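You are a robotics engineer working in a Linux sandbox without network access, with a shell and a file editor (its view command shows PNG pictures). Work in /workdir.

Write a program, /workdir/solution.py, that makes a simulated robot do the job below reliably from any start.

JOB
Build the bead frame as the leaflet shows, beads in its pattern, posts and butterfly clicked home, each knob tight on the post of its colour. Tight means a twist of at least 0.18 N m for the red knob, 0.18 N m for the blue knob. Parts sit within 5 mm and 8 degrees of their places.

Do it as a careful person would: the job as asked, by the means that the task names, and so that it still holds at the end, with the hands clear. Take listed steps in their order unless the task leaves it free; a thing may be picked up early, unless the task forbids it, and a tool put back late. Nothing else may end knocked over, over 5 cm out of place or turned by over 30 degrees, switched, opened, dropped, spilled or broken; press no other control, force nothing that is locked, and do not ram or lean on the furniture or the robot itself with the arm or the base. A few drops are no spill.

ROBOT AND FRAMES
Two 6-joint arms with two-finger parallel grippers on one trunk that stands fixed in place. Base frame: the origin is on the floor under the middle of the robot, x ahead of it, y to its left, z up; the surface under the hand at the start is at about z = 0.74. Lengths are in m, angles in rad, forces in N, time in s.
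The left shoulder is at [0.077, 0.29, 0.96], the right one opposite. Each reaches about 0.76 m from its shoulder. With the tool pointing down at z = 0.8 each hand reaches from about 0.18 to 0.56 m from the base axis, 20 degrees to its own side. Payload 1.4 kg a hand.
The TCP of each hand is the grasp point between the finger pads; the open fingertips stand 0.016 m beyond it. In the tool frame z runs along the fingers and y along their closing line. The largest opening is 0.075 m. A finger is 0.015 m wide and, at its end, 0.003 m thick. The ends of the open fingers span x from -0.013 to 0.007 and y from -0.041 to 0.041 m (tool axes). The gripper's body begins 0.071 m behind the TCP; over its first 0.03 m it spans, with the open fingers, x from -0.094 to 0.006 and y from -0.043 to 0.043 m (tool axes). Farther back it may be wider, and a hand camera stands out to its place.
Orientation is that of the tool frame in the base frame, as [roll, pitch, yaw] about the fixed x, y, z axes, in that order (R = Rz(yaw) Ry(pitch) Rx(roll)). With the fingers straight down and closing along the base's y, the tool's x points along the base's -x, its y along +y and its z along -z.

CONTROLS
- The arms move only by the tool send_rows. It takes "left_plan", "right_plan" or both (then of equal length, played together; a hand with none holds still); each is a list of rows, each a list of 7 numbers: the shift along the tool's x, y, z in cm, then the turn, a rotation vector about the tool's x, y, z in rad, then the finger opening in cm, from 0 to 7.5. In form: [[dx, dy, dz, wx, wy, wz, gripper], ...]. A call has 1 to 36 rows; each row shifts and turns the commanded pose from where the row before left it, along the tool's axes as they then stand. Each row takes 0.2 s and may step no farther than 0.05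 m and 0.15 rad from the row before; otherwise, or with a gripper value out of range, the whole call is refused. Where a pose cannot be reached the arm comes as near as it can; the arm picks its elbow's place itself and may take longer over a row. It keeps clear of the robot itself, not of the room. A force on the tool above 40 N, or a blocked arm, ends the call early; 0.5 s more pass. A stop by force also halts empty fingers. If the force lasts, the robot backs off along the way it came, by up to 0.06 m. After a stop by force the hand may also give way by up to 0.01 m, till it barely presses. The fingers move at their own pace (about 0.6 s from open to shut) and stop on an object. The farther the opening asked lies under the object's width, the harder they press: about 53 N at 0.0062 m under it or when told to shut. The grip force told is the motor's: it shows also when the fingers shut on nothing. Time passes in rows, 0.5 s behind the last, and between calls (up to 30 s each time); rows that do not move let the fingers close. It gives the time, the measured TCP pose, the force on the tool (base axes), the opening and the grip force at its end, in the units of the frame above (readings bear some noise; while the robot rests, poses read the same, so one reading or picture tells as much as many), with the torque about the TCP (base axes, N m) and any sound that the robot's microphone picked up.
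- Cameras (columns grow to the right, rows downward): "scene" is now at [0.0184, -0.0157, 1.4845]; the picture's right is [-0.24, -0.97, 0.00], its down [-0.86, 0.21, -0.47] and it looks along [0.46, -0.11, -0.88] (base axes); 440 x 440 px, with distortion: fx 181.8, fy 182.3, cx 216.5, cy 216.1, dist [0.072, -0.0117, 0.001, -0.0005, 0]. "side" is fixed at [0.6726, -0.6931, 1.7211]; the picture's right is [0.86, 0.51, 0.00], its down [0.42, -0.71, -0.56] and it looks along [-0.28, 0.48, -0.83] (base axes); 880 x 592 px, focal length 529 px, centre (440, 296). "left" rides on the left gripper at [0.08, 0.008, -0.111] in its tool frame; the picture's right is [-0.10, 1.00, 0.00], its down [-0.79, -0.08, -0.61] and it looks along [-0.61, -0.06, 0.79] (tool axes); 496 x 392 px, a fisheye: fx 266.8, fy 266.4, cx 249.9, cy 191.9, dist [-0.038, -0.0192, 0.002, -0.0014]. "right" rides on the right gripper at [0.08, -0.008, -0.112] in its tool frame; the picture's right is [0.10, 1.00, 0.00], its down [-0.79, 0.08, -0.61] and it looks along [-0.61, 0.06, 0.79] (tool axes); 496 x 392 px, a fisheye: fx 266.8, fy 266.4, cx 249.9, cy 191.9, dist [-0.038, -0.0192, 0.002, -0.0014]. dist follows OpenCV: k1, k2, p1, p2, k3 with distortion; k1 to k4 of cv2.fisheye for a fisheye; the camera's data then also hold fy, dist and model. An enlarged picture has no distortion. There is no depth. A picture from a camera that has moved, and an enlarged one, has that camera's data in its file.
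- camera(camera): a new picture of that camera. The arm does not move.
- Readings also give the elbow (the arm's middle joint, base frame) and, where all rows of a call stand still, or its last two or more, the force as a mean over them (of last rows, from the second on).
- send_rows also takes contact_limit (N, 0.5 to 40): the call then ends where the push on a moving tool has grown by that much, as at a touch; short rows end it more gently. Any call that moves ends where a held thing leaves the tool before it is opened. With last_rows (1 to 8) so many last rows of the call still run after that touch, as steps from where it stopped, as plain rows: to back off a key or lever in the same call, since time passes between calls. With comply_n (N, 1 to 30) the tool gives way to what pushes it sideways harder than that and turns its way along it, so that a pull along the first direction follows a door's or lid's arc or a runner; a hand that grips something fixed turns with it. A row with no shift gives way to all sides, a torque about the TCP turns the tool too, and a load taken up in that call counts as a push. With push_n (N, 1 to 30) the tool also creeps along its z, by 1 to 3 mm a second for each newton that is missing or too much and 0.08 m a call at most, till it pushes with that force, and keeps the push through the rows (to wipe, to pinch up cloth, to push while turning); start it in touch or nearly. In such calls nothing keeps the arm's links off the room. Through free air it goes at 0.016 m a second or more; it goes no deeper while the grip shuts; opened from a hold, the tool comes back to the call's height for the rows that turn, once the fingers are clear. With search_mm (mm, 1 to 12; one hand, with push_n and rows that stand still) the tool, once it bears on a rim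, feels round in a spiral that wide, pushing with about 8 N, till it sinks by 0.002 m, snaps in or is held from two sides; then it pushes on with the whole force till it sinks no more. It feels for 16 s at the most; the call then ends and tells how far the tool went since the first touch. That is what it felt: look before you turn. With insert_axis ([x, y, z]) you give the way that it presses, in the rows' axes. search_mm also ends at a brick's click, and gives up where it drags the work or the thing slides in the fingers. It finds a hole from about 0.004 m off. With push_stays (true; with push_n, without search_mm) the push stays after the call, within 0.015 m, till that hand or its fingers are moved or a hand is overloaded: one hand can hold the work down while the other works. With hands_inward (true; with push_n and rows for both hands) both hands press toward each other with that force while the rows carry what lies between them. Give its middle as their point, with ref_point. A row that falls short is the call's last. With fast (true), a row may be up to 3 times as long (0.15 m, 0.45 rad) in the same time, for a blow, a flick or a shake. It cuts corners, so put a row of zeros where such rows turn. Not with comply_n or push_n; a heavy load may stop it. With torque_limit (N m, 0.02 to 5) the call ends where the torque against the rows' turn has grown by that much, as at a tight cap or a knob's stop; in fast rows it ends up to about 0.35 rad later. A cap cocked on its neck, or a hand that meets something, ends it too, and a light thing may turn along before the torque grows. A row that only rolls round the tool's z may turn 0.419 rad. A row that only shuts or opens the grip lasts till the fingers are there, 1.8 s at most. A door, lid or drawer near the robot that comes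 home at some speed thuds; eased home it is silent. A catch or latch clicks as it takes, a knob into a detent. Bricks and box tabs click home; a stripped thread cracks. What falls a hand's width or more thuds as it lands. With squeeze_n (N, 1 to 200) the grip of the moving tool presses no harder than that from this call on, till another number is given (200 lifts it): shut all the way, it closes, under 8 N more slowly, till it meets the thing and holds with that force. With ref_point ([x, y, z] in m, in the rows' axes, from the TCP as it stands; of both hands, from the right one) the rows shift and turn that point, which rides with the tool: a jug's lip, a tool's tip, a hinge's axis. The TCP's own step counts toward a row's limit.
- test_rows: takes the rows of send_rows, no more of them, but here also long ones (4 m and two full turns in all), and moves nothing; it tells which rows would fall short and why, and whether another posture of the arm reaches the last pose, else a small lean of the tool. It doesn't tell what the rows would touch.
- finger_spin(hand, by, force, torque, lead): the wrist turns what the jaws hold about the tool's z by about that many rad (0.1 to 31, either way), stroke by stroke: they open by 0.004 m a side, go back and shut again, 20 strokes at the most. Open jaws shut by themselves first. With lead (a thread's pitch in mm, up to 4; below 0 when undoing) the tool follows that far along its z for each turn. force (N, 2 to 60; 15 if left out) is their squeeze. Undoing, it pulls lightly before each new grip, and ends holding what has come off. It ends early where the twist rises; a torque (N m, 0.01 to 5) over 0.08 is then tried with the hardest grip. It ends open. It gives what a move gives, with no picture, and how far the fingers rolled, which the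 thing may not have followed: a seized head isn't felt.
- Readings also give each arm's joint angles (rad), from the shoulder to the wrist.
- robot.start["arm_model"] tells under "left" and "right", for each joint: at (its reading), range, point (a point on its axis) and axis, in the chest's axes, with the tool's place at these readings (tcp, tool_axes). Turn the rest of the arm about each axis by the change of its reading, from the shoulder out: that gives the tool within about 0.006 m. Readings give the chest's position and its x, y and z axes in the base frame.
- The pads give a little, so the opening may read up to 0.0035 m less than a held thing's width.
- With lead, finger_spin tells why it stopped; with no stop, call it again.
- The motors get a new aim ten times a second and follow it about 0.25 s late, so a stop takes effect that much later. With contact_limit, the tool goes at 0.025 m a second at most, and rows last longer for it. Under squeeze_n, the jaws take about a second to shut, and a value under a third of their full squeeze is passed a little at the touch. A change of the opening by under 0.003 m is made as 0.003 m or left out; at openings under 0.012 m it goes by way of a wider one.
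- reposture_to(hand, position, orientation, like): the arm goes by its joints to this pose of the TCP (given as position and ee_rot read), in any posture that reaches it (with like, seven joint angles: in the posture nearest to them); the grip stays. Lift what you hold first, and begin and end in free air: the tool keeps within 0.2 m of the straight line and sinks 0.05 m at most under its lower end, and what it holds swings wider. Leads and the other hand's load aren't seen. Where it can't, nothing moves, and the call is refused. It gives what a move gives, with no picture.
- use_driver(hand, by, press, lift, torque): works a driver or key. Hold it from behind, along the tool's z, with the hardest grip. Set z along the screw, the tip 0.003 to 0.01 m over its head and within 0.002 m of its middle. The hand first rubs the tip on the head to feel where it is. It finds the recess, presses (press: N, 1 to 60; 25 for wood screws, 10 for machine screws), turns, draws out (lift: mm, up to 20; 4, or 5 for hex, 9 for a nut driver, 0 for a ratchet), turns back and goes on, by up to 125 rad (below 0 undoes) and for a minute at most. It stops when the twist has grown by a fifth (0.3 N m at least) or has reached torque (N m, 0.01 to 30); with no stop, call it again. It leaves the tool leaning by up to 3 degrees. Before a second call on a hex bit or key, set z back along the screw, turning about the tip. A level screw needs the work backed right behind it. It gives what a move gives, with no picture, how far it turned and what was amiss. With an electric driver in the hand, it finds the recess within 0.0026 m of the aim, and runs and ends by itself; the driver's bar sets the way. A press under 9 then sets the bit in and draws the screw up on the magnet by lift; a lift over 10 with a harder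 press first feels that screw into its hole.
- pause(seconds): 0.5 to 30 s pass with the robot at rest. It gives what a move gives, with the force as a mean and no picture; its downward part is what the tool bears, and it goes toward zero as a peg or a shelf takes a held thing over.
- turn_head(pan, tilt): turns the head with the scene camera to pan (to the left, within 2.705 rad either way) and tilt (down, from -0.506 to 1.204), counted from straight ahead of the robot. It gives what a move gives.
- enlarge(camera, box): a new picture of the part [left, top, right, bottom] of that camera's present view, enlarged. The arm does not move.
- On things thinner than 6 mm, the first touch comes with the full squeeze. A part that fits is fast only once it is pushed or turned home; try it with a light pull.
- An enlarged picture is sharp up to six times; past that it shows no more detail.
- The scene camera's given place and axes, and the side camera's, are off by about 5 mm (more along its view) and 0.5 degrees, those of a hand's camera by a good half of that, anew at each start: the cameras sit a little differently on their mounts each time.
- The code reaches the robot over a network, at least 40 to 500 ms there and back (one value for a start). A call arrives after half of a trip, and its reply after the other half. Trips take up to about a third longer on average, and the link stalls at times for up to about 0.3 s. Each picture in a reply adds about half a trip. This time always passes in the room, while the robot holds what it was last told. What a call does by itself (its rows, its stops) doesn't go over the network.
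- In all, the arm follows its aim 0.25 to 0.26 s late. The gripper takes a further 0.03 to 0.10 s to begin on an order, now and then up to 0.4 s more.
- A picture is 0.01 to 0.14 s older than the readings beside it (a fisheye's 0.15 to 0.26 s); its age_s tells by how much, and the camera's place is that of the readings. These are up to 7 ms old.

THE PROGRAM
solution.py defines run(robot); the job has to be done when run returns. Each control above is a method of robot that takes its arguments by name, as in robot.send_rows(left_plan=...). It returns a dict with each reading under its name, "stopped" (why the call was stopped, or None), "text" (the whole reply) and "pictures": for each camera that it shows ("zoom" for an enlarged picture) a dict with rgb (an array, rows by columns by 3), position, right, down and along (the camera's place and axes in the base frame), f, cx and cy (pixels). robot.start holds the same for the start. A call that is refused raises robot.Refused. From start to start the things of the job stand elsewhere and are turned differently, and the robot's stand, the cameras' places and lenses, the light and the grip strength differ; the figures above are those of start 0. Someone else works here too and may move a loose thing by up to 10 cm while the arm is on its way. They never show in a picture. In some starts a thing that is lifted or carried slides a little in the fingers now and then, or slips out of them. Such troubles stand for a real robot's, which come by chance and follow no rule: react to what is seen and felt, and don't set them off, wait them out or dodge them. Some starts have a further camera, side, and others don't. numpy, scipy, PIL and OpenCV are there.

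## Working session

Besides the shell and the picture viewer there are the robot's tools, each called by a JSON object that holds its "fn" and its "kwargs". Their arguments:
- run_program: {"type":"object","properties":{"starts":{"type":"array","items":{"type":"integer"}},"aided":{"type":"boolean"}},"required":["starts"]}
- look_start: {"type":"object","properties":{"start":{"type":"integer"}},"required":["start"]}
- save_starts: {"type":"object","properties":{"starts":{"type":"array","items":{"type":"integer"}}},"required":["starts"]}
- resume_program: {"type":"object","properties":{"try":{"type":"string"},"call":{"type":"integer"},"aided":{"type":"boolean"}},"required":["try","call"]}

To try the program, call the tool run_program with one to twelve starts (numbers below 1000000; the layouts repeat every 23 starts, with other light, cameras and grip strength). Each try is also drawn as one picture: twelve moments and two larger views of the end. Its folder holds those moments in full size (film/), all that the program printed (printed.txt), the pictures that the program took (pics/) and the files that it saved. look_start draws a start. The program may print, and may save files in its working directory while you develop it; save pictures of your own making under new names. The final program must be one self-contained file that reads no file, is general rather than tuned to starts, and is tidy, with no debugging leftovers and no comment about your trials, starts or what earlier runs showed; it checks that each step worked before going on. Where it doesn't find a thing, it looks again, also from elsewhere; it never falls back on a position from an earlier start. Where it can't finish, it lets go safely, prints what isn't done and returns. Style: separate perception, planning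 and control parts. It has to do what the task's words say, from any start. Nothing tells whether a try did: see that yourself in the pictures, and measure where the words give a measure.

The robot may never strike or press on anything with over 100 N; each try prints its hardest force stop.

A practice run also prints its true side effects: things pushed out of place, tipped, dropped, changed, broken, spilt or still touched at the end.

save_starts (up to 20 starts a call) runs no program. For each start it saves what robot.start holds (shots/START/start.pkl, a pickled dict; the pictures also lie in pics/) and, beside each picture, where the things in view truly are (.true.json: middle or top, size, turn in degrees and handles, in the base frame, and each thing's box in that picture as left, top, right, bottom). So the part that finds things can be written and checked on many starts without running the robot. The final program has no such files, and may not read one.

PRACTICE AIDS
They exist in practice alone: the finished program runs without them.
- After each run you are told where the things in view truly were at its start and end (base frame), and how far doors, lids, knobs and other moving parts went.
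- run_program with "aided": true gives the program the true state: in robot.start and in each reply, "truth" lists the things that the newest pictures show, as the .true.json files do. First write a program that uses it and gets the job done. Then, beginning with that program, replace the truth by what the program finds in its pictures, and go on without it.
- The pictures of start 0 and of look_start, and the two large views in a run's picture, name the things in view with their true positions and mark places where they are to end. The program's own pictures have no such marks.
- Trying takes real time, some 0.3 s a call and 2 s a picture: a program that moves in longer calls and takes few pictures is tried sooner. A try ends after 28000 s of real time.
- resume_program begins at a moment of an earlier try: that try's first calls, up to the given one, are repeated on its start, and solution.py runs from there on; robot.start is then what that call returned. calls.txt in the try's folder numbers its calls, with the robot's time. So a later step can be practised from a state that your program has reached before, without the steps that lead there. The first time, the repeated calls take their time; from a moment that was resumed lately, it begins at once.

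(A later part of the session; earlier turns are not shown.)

```bash
cd /workdir && cat src/h_workshop.py src/g_control.py
```

```text
# ======================================================================================
# The workshop: the looks and moves that every step is made of.
# ======================================================================================

ASTRAY = 0.02                            # a thing found farther than this from where it was seen needs a new plan


def box_corners(low, high):
    return np.array(list(itertools.product(*zip(low, high))), float)


def corners_of(thing):
    return apply(thing.pose, np.vstack([solid.bounds for solid in thing.shape.solids]))


def stray(shape, a, b):
    """How far the shape's farthest point moves from one pose to the other."""
    return np.linalg.norm(apply(a, shape.corners) - apply(b, shape.corners), axis=1).max()


def nearest_twin(thing, pose):
    """The turn that leaves the thing looking the same and brings it nearest to the pose."""
    twins = thing.shape.twins
    if thing.shape.order > 4:
        twins = twins[::thing.shape.order]
        rest = inverse(thing.pose)[None] @ pose
        twins = np.array([twin @ turn(Z * heading(inverse(twin) @ rest[0])) for twin in twins])
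    return min(twins, key=lambda twin: gap(thing.pose @ twin, pose)[1])


class Workshop:
    """Knows what is where on the table, and handles single things."""

    def __init__(self, robot):
        self.robot = robot
        self.arms = {hand: Arm(robot, hand) for hand in SIDES}
        self.models = {hand: arm.model for hand, arm in self.arms.items()}
        self.cameras = Cameras(robot, self.arms)
        self.things, self.table, self.base, self.pattern = [], None, None, None
        self.margin = 0.035

    def others(self, *things):
        return [thing for thing in self.things if thing not in things]

    def loose(self, kind):
        return [thing for thing in self.things if thing.kind == kind and thing.seat is None]

    def room(self, arm, margin=None):
        things = self.others(arm.load.thing) if arm.load else self.things
        load = arm.load and (arm.load.thing, arm.load.pose)
        return Room(arm.model, things, max(arm.width, arm.opening), load, margin or self.margin)

    # ---- moving ----

    def go(self, arm, joints):
        """Moves to a posture by a roomy way; failing that, it first edges out of where it is, then takes a narrow way."""
        route = self.room(arm).path(arm.joints, joints)
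        if route is None and self.back_away(arm, 0.0, self.margin):
            route = self.room(arm).path(arm.joints, joints)
        for margin in (0.012, 0.005):
            route = self.room(arm, margin).path(arm.joints, joints) if route is None else route
        if route is None:
            raise Trouble(f"there is no clear way for the {arm.hand} arm")
        arm.follow(route)

    def travel(self, arm, joints):
        """Moves one arm through the open, with the other out of its way."""
        for other in self.arms.values():
            if other is not arm:
                self.park(other)
        self.go(arm, joints)

    def park(self, arm):
        """Takes the arm out of the head's view; a load stays over the table."""
        if arm.load:
            self.go(arm, WAITING)
        elif not arm.parked:
            self.go(arm, PARKED)

    def set_fingers(self, arm, opening):
        """Opens or shuts empty fingers, at a place where nothing is in their way."""
        rooms = [Room(arm.model, self.things, width) for width in np.linspace(arm.width, opening, 5)]
        if min(room.clearance(arm.joints[None])[0] for room in rooms) < 0.007:
            self.travel(arm, WAITING)
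        arm.fingers(opening)

    def back_away(self, arm, least=0.01, roomy=ROOMY):
        way = self.room(arm).way_out(arm.pose, least, roomy)
        if way is not None:
            arm.glide(way)
        return way is not None

    # ---- looking ----

    def view_from_above(self):
        for arm in self.arms.values():
            self.park(arm)
        tiles = [box_corners((x, y, TABLE), (x + 0.42, y + 0.42, TABLE)) for x in (0.1, 0.5) for y in (-1.0, -0.6, -0.2, 0.2)]
        return top_view([self.cameras.look("scene", tile, 0.01) for tile in tiles])

    def read_leaflet(self):
        tiles = [box_corners((0.6, y, TABLE), (0.8, y + 0.6, TABLE + 0.3)) for y in (-0.75, -0.2)]
        axes = LOOKING_DOWN @ turn(X * 50 * DEG)[:3, :3]
        pose, _ = find_leaflet(stitch([self.cameras.look("scene", tile) for tile in tiles], axes, 600, (450, 220), (850, 420)))
        halves = [apply(pose @ SHEET_POSE, box_corners((0, y, 0), (0, y + SHEET[0] / 2, SHEET[1]))) for y in (-SHEET[0] / 2, 0)]
        views = [self.cameras.look("scene", half, 0.02) for half in halves]
        return read_pattern(stitch(views, axes, 1000, (750, 350), (1400, 700)), pose)

    def survey(self):
        """Reads the leaflet, and finds the table and what lies on it."""
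        for arm in self.arms.values():
            if not arm.parked:
                arm.follow(np.array([arm.joints, np.r_[arm.joints[0], PARKED[1:]], PARKED]))
        for pan, tilt in ((0.0, 0.85), (0.25, 0.7), (-0.3, 0.7), HEAD):
            self.cameras.turn_head(pan, tilt)
            self.pattern, pose = self.read_leaflet()
            if self.pattern:
                break
        self.cameras.turn_head(*HEAD)
        top = self.view_from_above()
        self.table = find_table(top)
        self.things = find_kit(top, [Thing("leaflet", level(pose))], self.table)
        if not self.pattern or not self.loose("base"):
            raise Trouble("the leaflet's pattern or the base is not to be made out")
        self.base = self.loose("base")[0]

    def look_again(self):
        """Finds the frame anew, and the loose things that have left their places."""
        top = self.view_from_above()
        held = [arm.load.thing for arm in self.arms.values() if arm.load]
        built = [thing for thing in self.things if thing.seat is not None]
        kept = [thing for thing in self.others(self.base, *built)
                if thing.kind == "leaflet" or thing in held or still_there(top, thing, self.others(thing))]
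        if self.base not in held:
            pose = find_frame(top, self.frame_solids(built), self.base.pose, kept, self.table)
            if pose is None:
                raise Trouble("the frame is not to be found")
            self.set_base(pose)
        self.things = find_kit(top, kept + [self.base] + built, self.table, fallen=True)

    def calibrate(self, count):
        """Shows the base to all cameras, to learn how the arms and the cameras truly stand."""
        base, calibration = self.base, self.cameras.calibration
        calibration.new_place(base.pose)
        others = bodies_of(self.others(base))
        for arm in self.arms.values():
            self.park(arm)
        view = self.cameras.look("scene", corners_of(base), 0.02)
        fit = fit_outline([view], base.shape.solids, base.pose, spread(base.pose, [0.01] * 3, [0.03] * 3), others)
        if fit.support < 0.4:
            raise Trouble("the base is not where it was seen")
        calibration.add("scene", view, fit)
        for arm in self.arms.values():
            todo = lookouts(self.room(arm), apply(base.pose, base.shape.skin[::25]), self.others(base), count)
            while todo:
                joints = todo.pop(int(np.argmin([np.abs(joints - arm.joints).max() for joints in todo])))
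                if self.room(arm).path(arm.joints, joints) is None:
                    continue
                self.travel(arm, joints)
                view = self.cameras.look(arm.hand, corners_of(base), 0.04)
                doubt = spread(base.pose, [0.012] * 3, [0.05] * 3, pivot=view.eye)
                start = rough_match(view, base.shape.solids, base.pose, doubt, others)
                fit = fit_outline([view], base.shape.solids, base.pose, doubt, others, 16.0, start)
                if fit.support > 0.5:
                    calibration.add(arm.hand, view, fit)
                    base.pose = calibration.solve()

    def measure(self, name, solids, pose, others, doubts, turns=(0,), also=()):
        """Fits solids to a new view, within the first of the doubts that will do, and then to close-ups if it is coarse.

        also holds views from other cameras that count as well.
        """
        corners = apply(pose, np.vstack([solid.bounds for solid in solids]))
        view, best = self.cameras.look(name, corners, 0.014), None
        for doubt in doubts:
            fit = locate([view, *also], solids, pose, doubt, others, turns)
            if best is None or fit.merit > best[0].merit + 0.06:
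                best = fit, doubt
            if best[0].merit > 0.85:
                break
        fit, doubt = best
        if fit.support < 0.5 or fit.seen < 15:
            return None
        if view.focal < 1.8 * self.cameras.lenses[name]["f"]:
            return self.refine(name, solids, pose, others, doubt, fit.pose, fit.pose, also)
        return fit.pose

    def refine(self, name, solids, pose, others, doubt, start, otherwise=None, also=()):
        views = self.cameras.close_ups(name, [(start, solid) for solid in solids], others)
        fit = views and fit_outline([*views, *also], solids, pose, doubt, others, 8.0, start)
        return fit.pose if fit and fit.support > 0.55 else otherwise

    def examine(self, name, thing, *doubts, also=()):
        """The thing's pose in a new view of the place where it should be, or None."""
        turns = np.array([0, 1, -1]) * 15 * DEG if "knob" in thing.kind else (0,)
        pose = self.measure(name, thing.shape.details, thing.pose, bodies_of(self.others(thing)), doubts, turns, also)
        return None if pose is None else pose @ nearest_twin(Thing(thing.kind, pose), thing.pose)

    def find_again(self, arm, thing):
        """Measures a resting thing with the hand's camera; false if it is not seen about where it was."""
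        tilt = 0.05 if thing.kind in STAND_DEPTH else 0.01
        pose = self.examine(arm.hand, thing, spread(thing.pose, (0.003, 0.003, 0.002), (0.006, 0.006, 0.06), pivot=thing.centre),
                            spread(thing.pose, (0.007, 0.007, 0.003), (tilt, tilt, 0.2), pivot=thing.centre))
        if pose is not None:
            thing.pose = pose
        return pose is not None

    def viewpoints(self, arm, thing, count=2):
        """Pauses where the arm is, and then at further places from which its camera sees the thing."""
        if not arm.parked:
            yield
        points = apply(thing.pose, thing.shape.skin[::len(thing.shape.skin) // 40 + 1])
        for joints in lookouts(self.room(arm), points, self.others(thing), count, 0.3):
            if self.room(arm).path(arm.joints, joints) is not None:
                self.travel(arm, joints)
                yield

    def check_load(self, arm, least=0.0, also=()):
        """Measures how the load sits between the fingers; a change of less than least is put down to a poor view."""
        load, tool = arm.load, arm.pose
        pose = self.examine(arm.hand, load.thing, *(
            spread(load.thing.pose, (slide, 0.001, 0.7 * slide), (0.008, 10 * slide, 0.008), tool[:3, :3], tool[:3, 3])
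            for slide in (0.002, 0.006, 0.015)), also=also)
        if pose is not None and stray(load.thing.shape, pose, load.thing.pose) >= least:
            load.thing.pose, load.pose = pose, inverse(arm.pose) @ pose
        return pose is not None

    def head_views(self, thing):
        """A view of the thing from the head, set right by the frame that it also shows; none if that is hidden."""
        view = self.cameras.look("scene", np.vstack([corners_of(thing), corners_of(self.base)]), 0.01)
        doubt = spread(self.base.pose, [0.003] * 3, [0.003] * 3)
        fit = fit_outline([view], self.base.shape.solids, self.base.pose, doubt, bodies_of(self.others(self.base)))
        log('  head view', mm(difference(fit.pose, self.base.pose)), round(fit.support, 2), fit.seen)
        view.pose = self.base.pose @ inverse(fit.pose) @ view.pose
        return [view] if fit.support > 0.6 and fit.seen > 60 else []

    def watch_load(self, arm):
        """Measures with the head's camera where a long load is, at the height that the arm gives it."""
        load = arm.load
        pose = self.examine("scene", load.thing, spread(load.thing.pose, (0.003, 0.003, 0.0005), (0.003, 0.003, 0.02)))
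        if pose is not None:
            load.thing.pose, load.pose = pose, inverse(arm.pose) @ pose
        return pose is not None

    def set_base(self, pose):
        self.base.pose = pose
        for thing in self.things:
            if thing.seat is not None:
                thing.pose = pose @ thing.seat

    def frame_solids(self, parts):
        return self.base.shape.solids + [Solid(apply(thing.seat, solid.corners), solid.colour)
                                         for thing in parts for solid in thing.shape.details]

    def check_frame(self, name, just_seen=False):
        """Measures the base, with the posts and the rail if they are on it."""
        firm = [thing for thing in self.things if thing.seat is not None and thing.kind.endswith(("post", "rail"))]
        solids = self.frame_solids(firm)
        others, guess = bodies_of(self.others(self.base, *firm)), level(self.base.pose)
        doubt = spread(guess, (0.004, 0.004, 0.002), (0.006, 0.006, 0.015))
        pose = self.refine(name, solids, guess, others, doubt, self.base.pose) if just_seen else None
        if pose is None:
            pose = self.measure(name, solids, guess, others, [doubt])
        if pose is not None:
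            self.set_base(pose)
        return pose is not None

    # ---- handling ----

    def take(self, plan):
        """Comes up to the thing, looking twice whether it is still there, and lifts it."""
        arm, thing, seen = self.arms[plan.hand], plan.thing, plan.thing.centre
        self.set_fingers(arm, opening_for(plan.width))
        room, tool = self.room(arm), thing.pose @ plan.grasp
        stops = [inverse(tool) @ stop for least in (0.065, 0.03) if (stop := room.way_out(tool, least)) is not None]
        if not stops:
            raise Trouble(f"there is no way in to the {thing.kind}")
        self.travel(arm, arm.model.solve(tool @ stops[0]))
        found = self.find_again(arm, thing)
        if found and len(stops) > 1 and np.linalg.norm(thing.centre - seen) < ASTRAY:
            arm.creep(thing.pose @ plan.grasp @ stops[1])
            found = self.find_again(arm, thing)
        if not found or np.linalg.norm(thing.centre - seen) > ASTRAY:
            thing.failed_grasps.append(plan.grasp)
            raise Trouble(f"the {thing.kind} is not where it was seen")
        tool = thing.pose @ plan.grasp
        arm.creep(*between(tool @ stops[-1], tool, 4))
        arm.fingers(0)
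        if abs(arm.width + 0.0015 - plan.width) > 0.005:
            thing.failed_grasps.append(plan.grasp)
            raise Trouble(f"the {arm.hand} hand has missed the {thing.kind}")
        arm.load = Load(thing, inverse(tool) @ thing.pose, plan.width)
        lifted = raised(tool, lift_height(thing))
        arm.glide(*between(tool, lifted, 4))
        if gap(arm.pose, lifted)[0] > 0.008:
            arm.creep(lifted, lifted)
        return arm

    def let_go(self, arm):
        """Opens the fingers a little and backs away."""
        load, arm.load = arm.load, None
        arm.fingers(opening_for(load.width, 0.005))
        self.back_away(arm, 0.03)
        return load.thing

    def put_down(self, arm, pose):
        self.travel(arm, arm.model.solve(raised(pose, 0.028) @ inverse(arm.load.pose)))
        self.check_load(arm)
        tool = pose @ inverse(arm.load.pose)
        lowest = min(apply(tool, solid.corners)[:, 2].min() for solid in gripper_solids(arm.width) + camera_solids(arm.hand))
        tool = raised(tool, max(-0.002, TABLE + 0.001 - lowest))
        arm.creep(raised(tool, 0.018), raised(tool, 0.010))
        arm.glide(tool, step=0.005)
        thing = self.let_go(arm)
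        thing.pose = pose
        if not any(self.find_again(arm, thing) for _ in self.viewpoints(arm, thing, 1)):
            raise Trouble(f"the {thing.kind} has not stayed where it was put")

    def draw_nearer(self, thing, hand, tools):
        """Slides a thing over the table with the fingertips pressed on its top."""
        arm, seen = self.arms[hand], thing.centre
        self.set_fingers(arm, 0)
        self.travel(arm, arm.model.solve(raised(tools[0], 0.03)))
        if not self.find_again(arm, thing) or np.linalg.norm(thing.centre - seen) > ASTRAY:
            raise Trouble(f"the {thing.kind} is not where it was seen")
        tools = frame(thing.centre - seen) @ tools
        arm.creep(*between(arm.pose, raised(tools[0], 0.006), 3))
        arm.press(3, rows=8)
        tools = raised(tools, (arm.pose - tools[0])[2, 3])
        arm.glide(*tools[1:], step=0.004, **arm.pushing(3))
        arm.glide(raised(tools[-1], 0.03))
        tips = apply(tools[[0, -1]], Z[None] * FINGERTIP)[:, 0]
        thing.pose = shift(*(tips[1] - tips[0])[:2]) @ thing.pose
        if not self.find_again(arm, thing):
            raise Trouble(f"the {thing.kind} has not come along")

    def recover(self):
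        """Gets the hands clear after a mishap, and looks at the table anew."""
        for arm in self.arms.values():
            if arm.load and arm.width < arm.load.width - 0.008:
                self.things.remove(arm.load.thing)
                arm.load = None
            if not arm.parked:
                if not arm.load and arm.opening == 0:
                    arm.fingers(opening_for(arm.width, 0.006))
                self.back_away(arm, 0.0)
        self.look_again()
# ======================================================================================
# Control: the arms and the cameras.
# ======================================================================================

class Trouble(Exception):
    """A step went wrong in a way that a new look may mend."""


def read_pose(reply, hand):
    return frame(reply[hand + "_position"], Rotation.from_euler("xyz", reply[hand + "_ee_rot"]).as_matrix())


class Arm:
    """One arm. Its methods take true poses; the commands are given in terms of the readings."""

    def __init__(self, robot, hand):
        self.robot, self.hand, self.load = robot, hand, None
        self.note(robot.start)
        self.model = ArmModel(hand, inverse(self.reading) @ given_pose(robot.start["pictures"][hand]))
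        self.opening, self.snaps = WIDEST, 0
        self.start_afresh()

    def start_afresh(self):
        """Takes the command to be where the arm is, without trim for friction or bracing for a push."""
        self.command, self.trim, self.bracing = self.reading, np.zeros(6), np.eye(4)

    def note(self, reply):
        self.reading, self.width = read_pose(reply, self.hand), reply[self.hand + "_width"]
        if self.load:
            self.load.thing.pose = self.pose @ self.load.pose

    @property
    def joints(self):
        return self.model.true_joints(solve_joints(self.hand, self.reading))

    @property
    def pose(self):
        return self.model.tool(self.joints)

    @property
    def parked(self):
        return np.abs(self.joints - PARKED).max() < 0.15

    @property
    def downward(self):
        """The direction in the readings that truly leads straight down."""
        high, low = self.model.reading(self.model.solve(np.array([self.pose, raised(self.pose, -0.005)])))
        return unit(low[:3, 3] - high[:3, 3])

    def rows_through(self, commands):
        steps = [inverse(a) @ b for a, b in zip(commands, commands[1:])]
        return {self.hand + "_plan": [[float(v) for v in (*step[:3, 3] * 100, *rotation_vector(step[:3, :3]), self.opening * 100)]
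                                      for step in steps]}

    def finish(self, reply, options):
        """Takes in a reply; where the robot went its own way, later rows start from where it is."""
        self.note(reply)
        self.snaps += "snap" in reply["text"]
        if "push_n" in options:
            self.command = frame(self.downward * (self.command[2, 3] - self.reading[2, 3])) @ self.command
            self.trim[2] = 0
        if reply["stopped"] or "search_mm" in options or gap(self.reading, self.command)[0] > 0.04:
            self.start_afresh()
        if self.load and self.opening == 0 and self.width < self.load.width - 0.008:
            raise Trouble(f"the {self.load.thing.kind} has slipped out of the {self.hand} hand")

    def send(self, commands, **options):
        for first in range(0, len(commands), 36):
            part = [self.command, *commands[first:first + 36]]
            reply = self.robot.send_rows(**self.rows_through(part), **options)
            self.command = part[-1]
            self.finish(reply, options)
            if reply["stopped"]:
                break
        return reply

    def commands_along(self, route):
        """A command for each row of a move through postures, slowing down at each of them."""
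        commands = []
        for a, b in zip(route, route[1:]):
            fine = np.linspace(0, 1, 40)
            tools = forward(self.hand, a + (b - a) * fine[:, None])[0]
            turns = np.linalg.norm(rotation_vector(np.swapaxes(tools[:-1, :3, :3], 1, 2) @ tools[1:, :3, :3]), axis=1)
            rows = np.maximum(np.linalg.norm(np.diff(tools[:, :3, 3], axis=0), axis=1) / 0.04, turns / 0.125)
            rows = np.r_[0, np.cumsum(np.maximum(rows, np.abs(b - a).max() / 39 / 0.2))] + 1e-9 * fine
            count = int(rows[-1] + 2.2)
            speeds = np.minimum(1, np.minimum(np.arange(count), np.arange(count)[::-1]) * 0.5 + 0.4)
            shares = np.interp(np.cumsum(speeds) / speeds.sum() * rows[-1], rows, fine)
            commands += list(self.model.reading(a + (b - a) * shares[:, None]))
        return commands

    def follow(self, route):
        self.start_afresh()
        reply = self.send(self.commands_along(route))
        if reply["stopped"] or gap(self.pose, self.model.tool(route[-1]))[0] > 0.04:
            raise Trouble(f"the {self.hand} arm was held up on its way")

    def glide(self, *poses, step=0.014, swing=0.08, **options):
        """Moves in straight lines through the poses."""
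        commands, last = [], self.command
        for pose in poses:
            joints = self.model.solve(pose)
            if self.model.slack(joints) < -0.12:
                raise Trouble(f"a pose is out of the {self.hand} arm's reach")
            command = nudged(self.model.reading(joints), self.trim)
            distance, angle = gap(command, last)
            commands += list(between(last, command, int(max(distance / step, angle / swing)) + 1))
            last = command
        return self.send(commands, **options)

    def creep(self, *poses):
        """Moves through poses one call at a time, making up for friction and load from what the readings show."""
        for pose in poses:
            self.glide(pose)
            limit = np.repeat((0.03, 0.08), 3)
            miss = difference(pose, self.pose)
            self.trim = np.clip(self.trim + miss * np.where(np.abs(miss) > 0.1 * limit, 0.9, 0.6), -limit, limit)

    def fingers(self, opening):
        self.opening = opening
        return self.send([self.command])

    def pushing(self, force):
        """The options for a push straight down with this force."""
        return {"push_n": force, "insert_axis": [float(v) for v in self.downward @ (self.command @ self.bracing)[:3, :3]]}

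    def press(self, force, search=None, rows=5):
        """Pushes straight down, feeling round for a hole if search (mm) is given."""
        return self.send([self.command] * rows, **self.pushing(force), **({"search_mm": search} if search else {}))

    def brace(self, force):
        """Winds each soft joint up by as much as it gives under this downward push, so that the push stays straight."""
        joints = solve_joints(self.hand, self.reading)
        wound = forward(self.hand, joints - force * joint_effects(self.hand, joints)[:, 2] / STIFFNESS)[0]
        before, self.bracing = self.bracing, inverse(self.reading) @ wound
        rows = self.rows_through([before, *between(before, self.bracing, 3 + int(gap(before, self.bracing)[0] / 0.015))])
        self.finish(self.robot.send_rows(**rows), {})


class Load:
    """A thing in a hand: its pose in the tool frame, and its width between the pads."""

    def __init__(self, thing, pose, width):
        self.thing, self.pose, self.width, self.failures = thing, pose, width, 0


class Cameras:
    def __init__(self, robot, arms):
        self.robot, self.arms = robot, arms
        self.lenses = {name: robot.start["pictures"][name] for name in GREY_PATCH}
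        self.gains = {name: white_balance(name, picture) for name, picture in self.lenses.items()}
        self.calibration = Calibration({hand: arm.model for hand, arm in arms.items()})
        self.head = given_pose(self.lenses["scene"])

    def turn_head(self, pan, tilt):
        self.robot.turn_head(pan=pan, tilt=tilt)
        self.head = given_pose(self.robot.camera(camera="scene")["pictures"]["scene"])

    def pose(self, name):
        reading = self.head if name == "scene" else solve_joints(name, self.arms[name].reading)
        return self.calibration.camera_pose(name, reading)

    def blinds(self, name):
        """The robot's own bodies that may hide things from this camera."""
        if name in self.arms:
            return [(self.arms[name].pose, solid) for solid in gripper_solids(self.arms[name].width)]
        return [body for arm in self.arms.values() if not arm.parked for body in arm_bodies(arm.model, arm.joints, arm.width)]

    def close_ups(self, name, bodies, others, most=4):
        """Sharp views that together show most of the visible outline of the bodies."""
        lens, arm, blinds = self.lenses[name], self.arms.get(name), self.blinds(name)
        points = outline(blank_view(self.pose(name), blinds), bodies, others + blinds)[0]
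        pixels = lens_pixels(lens, apply(inverse(self.pose(name)), points))
        left = ((pixels > 5) & (pixels < np.array(lens["rgb"].shape[1::-1]) - 5)).all(1)
        tiles, views = np.abs(pixels[:, None] - pixels).max(2) < (75 if arm else 40), []
        while len(views) < most and left.sum() > 8 and (tiles & left).sum(1).max() > 8:
            tile = tiles[np.argmax((tiles & left).sum(1))] & left
            views.append(self.look(name, points[tile], 0.006))
            left &= ~tile
        return views

    def look(self, name, points, pad=0.0):
        """An enlarged view of the points, with pad metres to spare around them."""
        lens, local = self.lenses[name], apply(inverse(self.pose(name)), points)
        size = np.array(lens["rgb"].shape[1::-1])
        pixels = np.clip(lens_pixels(lens, local), 0, size)
        half = np.ptp(pixels, axis=0).max() / 2 + pad * lens["f"] / np.linalg.norm(local, axis=1).mean()
        half = int(np.clip(half, size.max() / 12 + 1, size.min() / 2))
        middle = np.clip((pixels.min(0) + pixels.max(0)) / 2, half, size - half).astype(int)
        for _ in range(3):
            picture = self.robot.enlarge(camera=name, box=[int(v) for v in (*middle - half, *middle + half)])["pictures"]["zoom"]
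            reading = given_pose(picture)
            if name == "scene":
                break
            arm = self.arms[name]
            before, arm.reading = arm.reading, reading @ inverse(arm.model.given_mount)
            reading = solve_joints(name, arm.reading)
            if gap(before, arm.reading)[0] < 0.0005:
                break
        view = View(picture["rgb"] * self.gains[name], picture["f"], (picture["cx"] - 0.5, picture["cy"] - 0.5),
                    self.calibration.camera_pose(name, reading), self.blinds(name))
        view.reading = reading
        return view
```

{"fn": "run_program", "kwargs": {"starts": [77,80,83,84,74,71,76,79]}}

```text
start 77: the program ran to its end; ended at 2052 s after 1616 calls; force stops 0; side effects: none; picture: runs/038_start77/film.png
truly, at the start (base frame, m): frame base middle [0.299, -0.36, 0.762], turned 93.0 degrees; wooden rod middle [0.466, 0.005, 0.827], turned -176.0 degrees; wooden rod middle [0.471, -0.059, 0.827], turned -176.0 degrees; wooden rod middle [0.475, -0.124, 0.827], turned -176.0 degrees; ball bead middle [0.26, -0.123, 0.757], turned -52.0 degrees; ball bead middle [0.513, -0.278, 0.757], turned 117.0 degrees; ball bead middle [0.337, 0.171, 0.757], turned 170.0 degrees; cube bead middle [0.328, -0.105, 0.757], turned 174.0 degrees; cube bead middle [0.659, -0.036, 0.757], turned 119.0 degrees; cube bead middle [0.39, -0.101, 0.757], turned 32.0 degrees; drum bead middle [0.372, 0.0, 0.757], turned 141.0 degrees; drum bead middle [0.673, 0.053, 0.757], turned 166.0 degrees; drum bead middle [0.239, 0.104, 0.757], turned -49.0 degrees; top rail middle [0.24, -0.727, 0.754], turned 104.0 degrees; red post middle [0.448, -0.649, 0.843], turned -83.0 degrees; red knob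 middle [0.528, -0.4, 0.75], turned 86.0 degrees
truly, at the end (base frame, m): frame base middle [0.367, -0.335, 0.762], turned 91.0 degrees; wooden rod middle [0.366, -0.271, 0.842], turned -167.0 degrees; wooden rod middle [0.367, -0.335, 0.842], turned -174.0 degrees; wooden rod middle [0.369, -0.399, 0.842], turned 125.0 degrees; ball bead middle [0.368, -0.335, 0.836], turned -85.0 degrees; ball bead middle [0.366, -0.271, 0.871], turned 151.0 degrees; ball bead middle [0.369, -0.4, 0.801], turned 26.0 degrees; cube bead middle [0.365, -0.27, 0.836], turned 92.0 degrees; cube bead middle [0.369, -0.398, 0.871], turned 91.0 degrees; cube bead middle [0.367, -0.336, 0.801], turned 91.0 degrees; drum bead middle [0.366, -0.271, 0.801], turned 102.0 degrees; drum bead middle [0.368, -0.335, 0.871], turned 46.0 degrees; drum bead middle [0.368, -0.399, 0.836], turned -164.0 degrees; top rail middle [0.367, -0.336, 0.926], turned 91.0 degrees; red post middle [0.37, -0.47, 0.858], turned 1.0 degrees; red knob middle [0.37, -0.47, 0.951], turned -142.0 degrees
Giving up: the same step has failed again and again.
Not built in: butterfly.

start 80: the program ran to its end; ended at 2559 s after 1518 calls; force stops 0; side effects: none; picture: runs/038_start80/film.png
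truly, at the start (base frame, m): frame base middle [0.52, -0.086, 0.762], turned -96.0 degrees; wooden rod middle [0.575, 0.303, 0.827], turned 177.0 degrees; wooden rod middle [0.571, 0.238, 0.827], turned 177.0 degrees; wooden rod middle [0.568, 0.173, 0.827], turned 177.0 degrees; ball bead middle [0.44, 0.356, 0.757], turned -124.0 degrees; ball bead middle [0.367, 0.057, 0.757], turned 78.0 degrees; ball bead middle [0.47, 0.198, 0.757], turned -95.0 degrees; cube bead middle [0.371, -0.044, 0.757], turned 162.0 degrees; cube bead middle [0.395, 0.438, 0.757], turned 154.0 degrees; cube bead middle [0.283, -0.106, 0.757], turned -13.0 degrees; drum bead middle [0.383, -0.149, 0.757], turned 107.0 degrees; drum bead middle [0.394, 0.274, 0.757], turned -32.0 degrees; drum bead middle [0.737, 0.282, 0.757], turned -85.0 degrees; top rail middle [0.34, -0.473, 0.754], turned -69.0 degrees; red post middle [0.48, -0.4, 0.843], turned -68.0 degrees; red knob middle [0.77, -0.416, 0.75], turned -33.0 degrees
truly, at the end (base frame, m): frame base middle [0.336, 0.012, 0.762], turned -87.0 degrees; wooden rod middle [0.336, 0.012, 0.842], turned 52.0 degrees; wooden rod middle [0.333, 0.076, 0.842], turned 62.0 degrees; wooden rod middle [0.34, -0.052, 0.842], turned 65.0 degrees; ball bead middle [0.337, 0.013, 0.836], turned -106.0 degrees; ball bead middle [0.339, -0.053, 0.871], turned -28.0 degrees; ball bead middle [0.333, 0.076, 0.801], turned -74.0 degrees; cube bead middle [0.336, 0.011, 0.801], turned -87.0 degrees; cube bead middle [0.332, 0.075, 0.871], turned -177.0 degrees; cube bead middle [0.34, -0.053, 0.836], turned 93.0 degrees; drum bead middle [0.339, -0.052, 0.801], turned 109.0 degrees; drum bead middle [0.334, 0.076, 0.836], turned 162.0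 degrees; drum bead middle [0.337, 0.011, 0.871], turned 138.0 degrees; top rail middle [0.336, 0.012, 0.926], turned 93.0 degrees; red post middle [0.329, 0.146, 0.858], turned 3.0 degrees; red knob middle [0.329, 0.147, 0.951], turned -135.0 degrees
The bead frame is built.

start 83: the program ran to its end; ended at 393 s after 192 calls; force stops 0; side effects: none; picture: runs/038_start83/film.png
truly, at the start (base frame, m): frame base middle [0.533, -0.077, 0.762], turned -90.0 degrees; wooden rod middle [0.606, 0.308, 0.827], turned 165.0 degrees; wooden rod middle [0.589, 0.245, 0.827], turned 165.0 degrees; wooden rod middle [0.573, 0.182, 0.827], turned 165.0 degrees; ball bead middle [0.401, 0.14, 0.757], turned -167.0 degrees; ball bead middle [0.335, -0.125, 0.757], turned 6.0 degrees; ball bead middle [0.311, 0.016, 0.757], turned 135.0 degrees; cube bead middle [0.313, 0.305, 0.757], turned -34.0 degrees; cube bead middle [0.464, 0.315, 0.757], turned 134.0 degrees; cube bead middle [0.41, -0.098, 0.757], turned -89.0 degrees; drum bead middle [0.331, 0.169, 0.757], turned 173.0 degrees; drum bead middle [0.421, 0.397, 0.757], turned -72.0 degrees; drum bead middle [0.421, 0.208, 0.757], turned -81.0 degrees; top rail middle [0.317, -0.339, 0.754], turned 101.0 degrees; red post middle [0.522, -0.32, 0.843], turned -85.0 degrees; red knob middle [0.43, -0.351, 0.75], turned 76.0 degrees
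truly, at the end (base frame, m): frame base middle [0.472, -0.069, 0.762], turned -90.0 degrees; wooden rod middle [0.606, 0.308, 0.827], turned 165.0 degrees; wooden rod middle [0.589, 0.245, 0.827], turned 165.0 degrees; wooden rod middle [0.573, 0.182, 0.827], turned 165.0 degrees; ball bead middle [0.401, 0.14, 0.757], turned -167.0 degrees; ball bead middle [0.335, -0.125, 0.757], turned 6.0 degrees; ball bead middle [0.311, 0.016, 0.757], turned 135.0 degrees; cube bead middle [0.313, 0.305, 0.757], turned -34.0 degrees; cube bead middle [0.464, 0.315, 0.757], turned 134.0 degrees; cube bead middle [0.41, -0.098, 0.757], turned -89.0 degrees; drum bead middle [0.331, 0.169, 0.757], turned 173.0 degrees; drum bead middle [0.421, 0.397, 0.757], turned -72.0 degrees; drum bead middle [0.332, 0.369, 0.757], turned 110.0 degrees; top rail middle [0.317, -0.339, 0.754], turned 101.0 degrees; red post middle [0.522, -0.32, 0.843], turned -85.0 degrees; red knob middle [0.43, -0.351, 0.75], turned 76.0 degrees
Giving up: the same step has failed again and again.
Not built in: rod, rod, rod, ball, cube, drum, drum, ball, cube, cube, drum, ball, red post, blue post, rail, red knob, blue knob, butterfly.

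start 84: the program ran to its end; ended at 1706 s after 1266 calls; force stops 0; side effects: none; picture: runs/038_start84/film.png
truly, at the start (base frame, m): frame base middle [0.47, -0.078, 0.762], turned 89.0 degrees; wooden rod middle [0.564, 0.359, 0.827], turned 175.0 degrees; wooden rod middle [0.558, 0.295, 0.827], turned 175.0 degrees; wooden rod middle [0.553, 0.23, 0.827], turned 175.0 degrees; ball bead middle [0.47, 0.188, 0.757], turned 16.0 degrees; ball bead middle [0.299, -0.141, 0.757], turned -154.0 degrees; ball bead middle [0.324, -0.059, 0.757], turned 122.0 degrees; cube bead middle [0.508, 0.451, 0.757], turned 29.0 degrees; cube bead middle [0.347, 0.05, 0.757], turned -146.0 degrees; cube bead middle [0.301, 0.251, 0.757], turned -139.0 degrees; drum bead middle [0.335, 0.391, 0.757], turned -103.0 degrees; drum bead middle [0.377, 0.14, 0.757], turned -17.0 degrees; drum bead middle [0.421, 0.331, 0.757], turned -60.0 degrees; top rail middle [0.339, -0.35, 0.754], turned -93.0 degrees; red post middle [0.576, -0.333, 0.843], turned -93.0 degrees; red knob middle [0.482, -0.404, 0.75], turned -30.0 degrees
truly, at the end (base frame, m): frame base middle [0.33, 0.033, 0.762], turned 91.0 degrees; wooden rod middle [0.329, 0.097, 0.842], turned -168.0 degrees; wooden rod middle [0.33, 0.033, 0.842], turned -164.0 degrees; wooden rod middle [0.331, -0.031, 0.842], turned -168.0 degrees; ball bead middle [0.331, -0.031, 0.801], turned 51.0 degrees; ball bead middle [0.328, 0.097, 0.871], turned -165.0 degrees; ball bead middle [0.329, 0.034, 0.836], turned 90.0 degrees; cube bead middle [0.332, -0.03, 0.871], turned 0.0 degrees; cube bead middle [0.329, 0.034, 0.801], turned -179.0 degrees; cube bead middle [0.328, 0.097, 0.836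], turned -88.0 degrees; drum bead middle [0.329, 0.097, 0.801], turned 81.0 degrees; drum bead middle [0.329, 0.034, 0.871], turned 47.0 degrees; drum bead middle [0.331, -0.03, 0.836], turned -73.0 degrees; top rail middle [0.33, 0.033, 0.926], turned 91.0 degrees; red post middle [0.331, -0.102, 0.858], turned -89.0 degrees; red knob middle [0.331, -0.102, 0.951], turned 174.0 degrees
solution.py:758: RuntimeWarning: invalid value encountered in divide
  doubt @ loose[:6] / np.abs(effects @ loose).max())
Giving up: the same step has failed again and again.
Not built in: blue knob, butterfly.

start 74: the program ran to its end; ended at 2546 s after 2088 calls; force stops 4, the hardest at 57 N; side effects: none; picture: runs/038_start74/film.png
truly, at the start (base frame, m): frame base middle [0.5, -0.155, 0.762], turned -90.0 degrees; wooden rod middle [0.524, 0.215, 0.827], turned -176.0 degrees; wooden rod middle [0.528, 0.151, 0.827], turned -176.0 degrees; wooden rod middle [0.533, 0.086, 0.827], turned -176.0 degrees; ball bead middle [0.366, 0.024, 0.757], turned -60.0 degrees; ball bead middle [0.3, -0.244, 0.757], turned 114.0 degrees; ball bead middle [0.441, 0.234, 0.757], turned 67.0 degrees; cube bead middle [0.386, 0.092, 0.757], turned -115.0 degrees; cube bead middle [0.336, 0.268, 0.757], turned -137.0 degrees; cube bead middle [0.62, -0.172, 0.757], turned 94.0 degrees; drum bead middle [0.331, 0.351, 0.757], turned -168.0 degrees; drum bead middle [0.374, -0.051, 0.757], turned -147.0 degrees; drum bead middle [0.613, 0.233, 0.757], turned 16.0 degrees; top rail middle [0.426, -0.564, 0.754], turned 86.0 degrees; red post middle [0.518, -0.455, 0.843], turned -65.0 degrees; red knob middle [0.701, -0.45, 0.75], turned 111.0 degrees
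truly, at the end (base frame, m): frame base middle [0.36, 0.034, 0.762], turned -93.0 degrees; wooden rod middle [0.364, 0.098, 0.842], turned 47.0 degrees; wooden rod middle [0.36, 0.034, 0.842], turned -142.0 degrees; wooden rod middle [0.357, -0.03, 0.842], turned 176.0 degrees; ball bead middle [0.36, 0.034, 0.836], turned -67.0 degrees; ball bead middle [0.363, 0.098, 0.801], turned -83.0 degrees; ball bead middle [0.357, -0.029, 0.871], turned 94.0 degrees; cube bead middle [0.359, 0.034, 0.801], turned -92.0 degrees; cube bead middle [0.363, 0.099, 0.871], turned -93.0 degrees; cube bead middle [0.357, -0.029, 0.836], turned 178.0 degrees; drum bead middle [0.361, 0.035, 0.871], turned -154.0 degrees; drum bead middle [0.363, 0.098, 0.836], turned -160.0 degrees; drum bead middle [0.357, -0.029, 0.801], turned -25.0 degrees; top rail middle [0.361, 0.035, 0.926], turned -93.0 degrees; red post middle [0.367, 0.169, 0.858], turned -3.0 degrees; red knob middle [0.367, 0.169, 0.951], turned -147.0 degrees
Giving up: the same step has failed again and again.
Not built in: butterfly.

start 71: the program ran to its end; ended at 1686 s after 1376 calls; force stops 0; side effects: none; picture: runs/038_start71/film.png
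truly, at the start (base frame, m): frame base middle [0.397, -0.229, 0.762], turned -3.0 degrees; wooden rod middle [0.515, 0.044, 0.827], turned -170.0 degrees; wooden rod middle [0.526, -0.02, 0.827], turned -170.0 degrees; wooden rod middle [0.537, -0.084, 0.827], turned -170.0 degrees; ball bead middle [0.323, -0.059, 0.757], turned -130.0 degrees; ball bead middle [0.241, -0.101, 0.757], turned -122.0 degrees; ball bead middle [0.425, 0.229, 0.757], turned -168.0 degrees; cube bead middle [0.254, 0.199, 0.757], turned -141.0 degrees; cube bead middle [0.563, 0.207, 0.757], turned 59.0 degrees; cube bead middle [0.43, 0.056, 0.757], turned -93.0 degrees; drum bead middle [0.421, 0.116, 0.757], turned 86.0 degrees; drum bead middle [0.317, 0.091, 0.757], turned -46.0 degrees; drum bead middle [0.343, 0.193, 0.757], turned -90.0 degrees; top rail middle [0.288, -0.575, 0.754], turned -73.0 degrees; red post middle [0.429, -0.578, 0.843], turned -75.0 degrees; red knob middle [0.48, -0.386, 0.75], turned 78.0 degrees
truly, at the end (base frame, m): frame base middle [0.376, -0.293, 0.762], turned -92.0 degrees; wooden rod middle [0.374, -0.357, 0.842], turned -162.0 degrees; wooden rod middle [0.376, -0.293, 0.842], turned 177.0 degrees; wooden rod middle [0.378, -0.229, 0.842], turned 149.0 degrees; ball bead middle [0.377, -0.293, 0.836], turned -142.0 degrees; ball bead middle [0.378, -0.228, 0.801], turned -109.0 degrees; ball bead middle [0.373, -0.357, 0.871], turned 174.0 degrees; cube bead middle [0.373, -0.356, 0.836], turned 89.0 degrees; cube bead middle [0.379, -0.229, 0.871], turned 0.0 degrees; cube bead middle [0.376, -0.293, 0.801], turned -178.0 degrees; drum bead middle [0.374, -0.357, 0.801], turned 178.0 degrees; drum bead middle [0.379, -0.229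, 0.836], turned -106.0 degrees; drum bead middle [0.377, -0.293, 0.871], turned 143.0 degrees; top rail middle [0.376, -0.293, 0.926], turned -92.0 degrees; red post middle [0.379, -0.158, 0.858], turned -91.0 degrees; red knob middle [0.379, -0.158, 0.951], turned 20.0 degrees
Giving up: the same step has failed again and again.
Not built in: butterfly.

start 76: the program ran to its end; ended at 1396 s after 1055 calls; force stops 0; side effects: none; picture: runs/038_start76/film.png
truly, at the start (base frame, m): frame base middle [0.466, -0.116, 0.762], turned -91.0 degrees; wooden rod middle [0.442, 0.24, 0.827], turned 158.0 degrees; wooden rod middle [0.418, 0.179, 0.827], turned 158.0 degrees; wooden rod middle [0.394, 0.119, 0.827], turned 158.0 degrees; ball bead middle [0.298, 0.134, 0.757], turned 110.0 degrees; ball bead middle [0.252, -0.052, 0.757], turned 47.0 degrees; ball bead middle [0.267, 0.226, 0.757], turned 163.0 degrees; cube bead middle [0.358, 0.362, 0.757], turned -141.0 degrees; cube bead middle [0.676, 0.222, 0.757], turned -49.0 degrees; cube bead middle [0.335, -0.061, 0.757], turned 141.0 degrees; drum bead middle [0.257, 0.302, 0.757], turned 29.0 degrees; drum bead middle [0.328, 0.019, 0.757], turned 149.0 degrees; drum bead middle [0.575, 0.398, 0.757], turned -57.0 degrees; top rail middle [0.318, -0.437, 0.754], turned -97.0 degrees; red post middle [0.583, -0.384, 0.843], turned -118.0 degrees; red knob middle [0.235, -0.379, 0.75], turned 8.0 degrees
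truly, at the end (base frame, m): frame base middle [0.262, -0.335, 0.762], turned -92.0 degrees; wooden rod middle [0.26, -0.399, 0.842], turned 162.0 degrees; wooden rod middle [0.261, -0.335, 0.842], turned 32.0 degrees; wooden rod middle [0.264, -0.271, 0.842], turned 31.0 degrees; ball bead middle [0.263, -0.272, 0.802], turned 92.0 degrees; ball bead middle [0.26, -0.335, 0.836], turned -130.0 degrees; ball bead middle [0.26, -0.399, 0.871], turned 6.0 degrees; cube bead middle [0.259, -0.399, 0.836], turned 175.0 degrees; cube bead middle [0.263, -0.272, 0.872], turned 175.0 degrees; cube bead middle [0.261, -0.335, 0.801], turned 89.0 degrees; drum bead middle [0.263, -0.272, 0.837], turned -111.0 degrees; drum bead middle [0.259, -0.4, 0.801], turned -30.0 degrees; drum bead middle [0.26, -0.335, 0.871], turned 45.0 degrees; top rail middle [0.262, -0.335, 0.926], turned -92.0 degrees; red post middle [0.266, -0.2, 0.858], turned -2.0 degrees; red knob middle [0.219, -0.38, 0.75], turned 20.0 degrees
Giving up: the same step has failed again and again.
Not built in: red knob, blue knob, butterfly.

start 79: the program ran to its end; ended at 1676 s after 1346 calls; force stops 0; side effects: none; picture: runs/038_start79/film.png
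truly, at the start (base frame, m): frame base middle [0.479, -0.146, 0.762], turned -93.0 degrees; wooden rod middle [0.451, 0.241, 0.827], turned -171.0 degrees; wooden rod middle [0.461, 0.177, 0.827], turned -171.0 degrees; wooden rod middle [0.472, 0.113, 0.827], turned -171.0 degrees; ball bead middle [0.346, 0.067, 0.757], turned 172.0 degrees; ball bead middle [0.347, 0.319, 0.757], turned -75.0 degrees; ball bead middle [0.241, 0.111, 0.757], turned 87.0 degrees; cube bead middle [0.267, 0.006, 0.757], turned -138.0 degrees; cube bead middle [0.421, 0.35, 0.757], turned -49.0 degrees; cube bead middle [0.327, 0.159, 0.757], turned 106.0 degrees; drum bead middle [0.322, -0.087, 0.757], turned -134.0 degrees; drum bead middle [0.252, 0.275, 0.757], turned 118.0 degrees; drum bead middle [0.242, 0.2, 0.757], turned -115.0 degrees; top rail middle [0.297, -0.394, 0.754], turned -85.0 degrees; red post middle [0.481, -0.444, 0.843], turned -91.0 degrees; red knob middle [0.574, -0.514, 0.75], turned 59.0 degrees
truly, at the end (base frame, m): frame base middle [0.291, -0.314, 0.762], turned -92.0 degrees; wooden rod middle [0.289, -0.378, 0.842], turned -170.0 degrees; wooden rod middle [0.291, -0.314, 0.842], turned 54.0 degrees; wooden rod middle [0.293, -0.25, 0.842], turned 77.0 degrees; ball bead middle [0.292, -0.25, 0.801], turned 143.0 degrees; ball bead middle [0.29, -0.378, 0.871], turned -103.0 degrees; ball bead middle [0.291, -0.314, 0.836], turned -47.0 degrees; cube bead middle [0.291, -0.314, 0.801], turned -92.0 degrees; cube bead middle [0.293, -0.251, 0.871], turned -91.0 degrees; cube bead middle [0.289, -0.378, 0.836], turned -92.0 degrees; drum bead middle [0.288, -0.377, 0.801], turned 101.0 degrees; drum bead middle [0.29, -0.314, 0.871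], turned -30.0 degrees; drum bead middle [0.292, -0.25, 0.836], turned 38.0 degrees; top rail middle [0.292, -0.314, 0.926], turned 88.0 degrees; red post middle [0.295, -0.179, 0.858], turned -92.0 degrees; red knob middle [0.295, -0.179, 0.951], turned 90.0 degrees
The bead frame is built.
```

```bash
cd /workdir && cat dev/lg.sh && for s in 77 80 83 84 74 71 76 79; do echo "=== $s"; grep -a "PRINT" runs/038_start$s/log.txt | cut -c1-170; done
```

```text
#!/bin/bash
# lg.sh RUN [from [to]]: condensed log
awk -F'[][ ]' -v a=${2:-0} -v b=${3:-99999} '$2>=a && $2<=b' runs/$1/log.txt | grep -v "${X:-  fit\|refine\|  miss\|  bear\|CHECKPOINT\|empty_hand\| take \|hover\|release\|  click\|stroke\|twists}" | cut -c1-${W:-210}
=== 77
[1216 1588s] PRINT Trouble: the red knob is not in its place.
[1574 2015s] PRINT Trouble: no butterfly is within reach.
[1584 2023s] PRINT Trouble: no butterfly is within reach.
[1592 2023s] PRINT Trouble: no butterfly is within reach.
[1600 2023s] PRINT Trouble: no butterfly is within reach.
[1608 2023s] PRINT Trouble: no butterfly is within reach.
[1616 2023s] PRINT Trouble: no butterfly is within reach.
[1616 2023s] PRINT Giving up: the same step has failed again and again.
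[1616 2023s] PRINT Not built in: butterfly.
=== 80
[653 1121s] PRINT Trouble: the drum has not come along.
[903 1489s] PRINT Trouble: the red knob has not come along.
[926 1534s] PRINT Trouble: the red knob has not come along.
[949 1581s] PRINT Trouble: the red knob has not come along.
[1518 2559s] PRINT The bead frame is built.
=== 83
[18 18s] PRINT Trouble: the leaflet's pattern or the base is not to be made out.
[34 50s] PRINT Trouble: the leaflet's pattern or the base is not to be made out.
[123 278s] PRINT Trouble: the cube is not where it was seen.
[137 299s] PRINT Trouble: the cube is not where it was seen.
[150 319s] PRINT Trouble: the cube is not where it was seen.
[164 341s] PRINT Trouble: the cube is not where it was seen.
[177 365s] PRINT Trouble: the cube is not where it was seen.
[191 386s] PRINT Trouble: the cube is not where it was seen.
[191 386s] PRINT Giving up: the same step has failed again and again.
[192 392s] PRINT Not built in: rod, rod, rod, ball, cube, drum, drum, ball, cube, cube, drum, ball, red post, blue post, rail, red knob, blue knob, butterfly.
=== 84
[200 340s] PRINT Trouble: the base has slipped out of the right hand.
[778 1080s] PRINT Trouble: the ball is not in its place.
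[1224 1646s] PRINT Trouble: no blue knob is within reach.
[1234 1660s] PRINT Trouble: no blue knob is within reach.
[1242 1660s] PRINT Trouble: no blue knob is within reach.
[1250 1660s] PRINT Trouble: no blue knob is within reach.
[1258 1660s] PRINT Trouble: no blue knob is within reach.
[1266 1660s] PRINT Trouble: no blue knob is within reach.
[1266 1660s] PRINT Giving up: the same step has failed again and again.
[1266 1660s] PRINT Not built in: blue knob, butterfly.
=== 74
[737 879s] PRINT Trouble: the blue post is not where it was seen.
[1496 1790s] PRINT Trouble: the butterfly does not go in.
[1664 1987s] PRINT Trouble: the butterfly does not go in.
[1830 2197s] PRINT Trouble: the butterfly does not go in.
[1946 2358s] PRINT Trouble: the butterfly does not go in.
[2063 2519s] PRINT Trouble: the butterfly does not go in.
[2087 2542s] PRINT Trouble: the butterfly is not where it was seen.
[2087 2542s] PRINT Giving up: the same step has failed again and again.
[2088 2546s] PRINT Not built in: butterfly.
=== 71
[1199 1492s] PRINT Trouble: no butterfly is within reach.
[1269 1562s] PRINT Trouble: the butterfly has not clicked home.
[1320 1611s] PRINT Trouble: the butterfly has not clicked home.
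[1346 1636s] PRINT Trouble: the butterfly has not stayed where it was put.
[1360 1656s] PRINT Trouble: the butterfly is not where it was seen.
[1375 1679s] PRINT Trouble: the butterfly is not where it was seen.
[1375 1679s] PRINT Giving up: the same step has failed again and again.
[1376 1686s] PRINT Not built in: butterfly.
=== 76
[596 778s] PRINT Trouble: the drum is not where it was seen.
[751 919s] PRINT Trouble: the frame is not where it was seen.
[814 991s] PRINT Trouble: no blue post can be brought to its place.
[827 1027s] PRINT Trouble: the blue post is not where it was seen.
[842 1058s] PRINT Trouble: the blue post is not where it was seen.
[856 1088s] PRINT Trouble: the blue post is not where it was seen.
[870 1118s] PRINT Trouble: the blue post is not where it was seen.
[1013 1279s] PRINT Trouble: no red knob is within reach.
[1023 1289s] PRINT Trouble: no red knob is within reach.
[1031 1289s] PRINT Trouble: no red knob is within reach.
[1039 1289s] PRINT Trouble: no red knob is within reach.
[1047 1289s] PRINT Trouble: no red knob is within reach.
[1055 1289s] PRINT Trouble: no red knob is within reach.
[1055 1289s] PRINT Giving up: the same step has failed again and again.
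[1055 1289s] PRINT Not built in: red knob, blue knob, butterfly.
=== 79
[319 478s] PRINT Trouble: the right hand has missed the ball.
[790 944s] PRINT Trouble: the rail is not where it was seen.
[1346 1676s] PRINT The bead frame is built.
```

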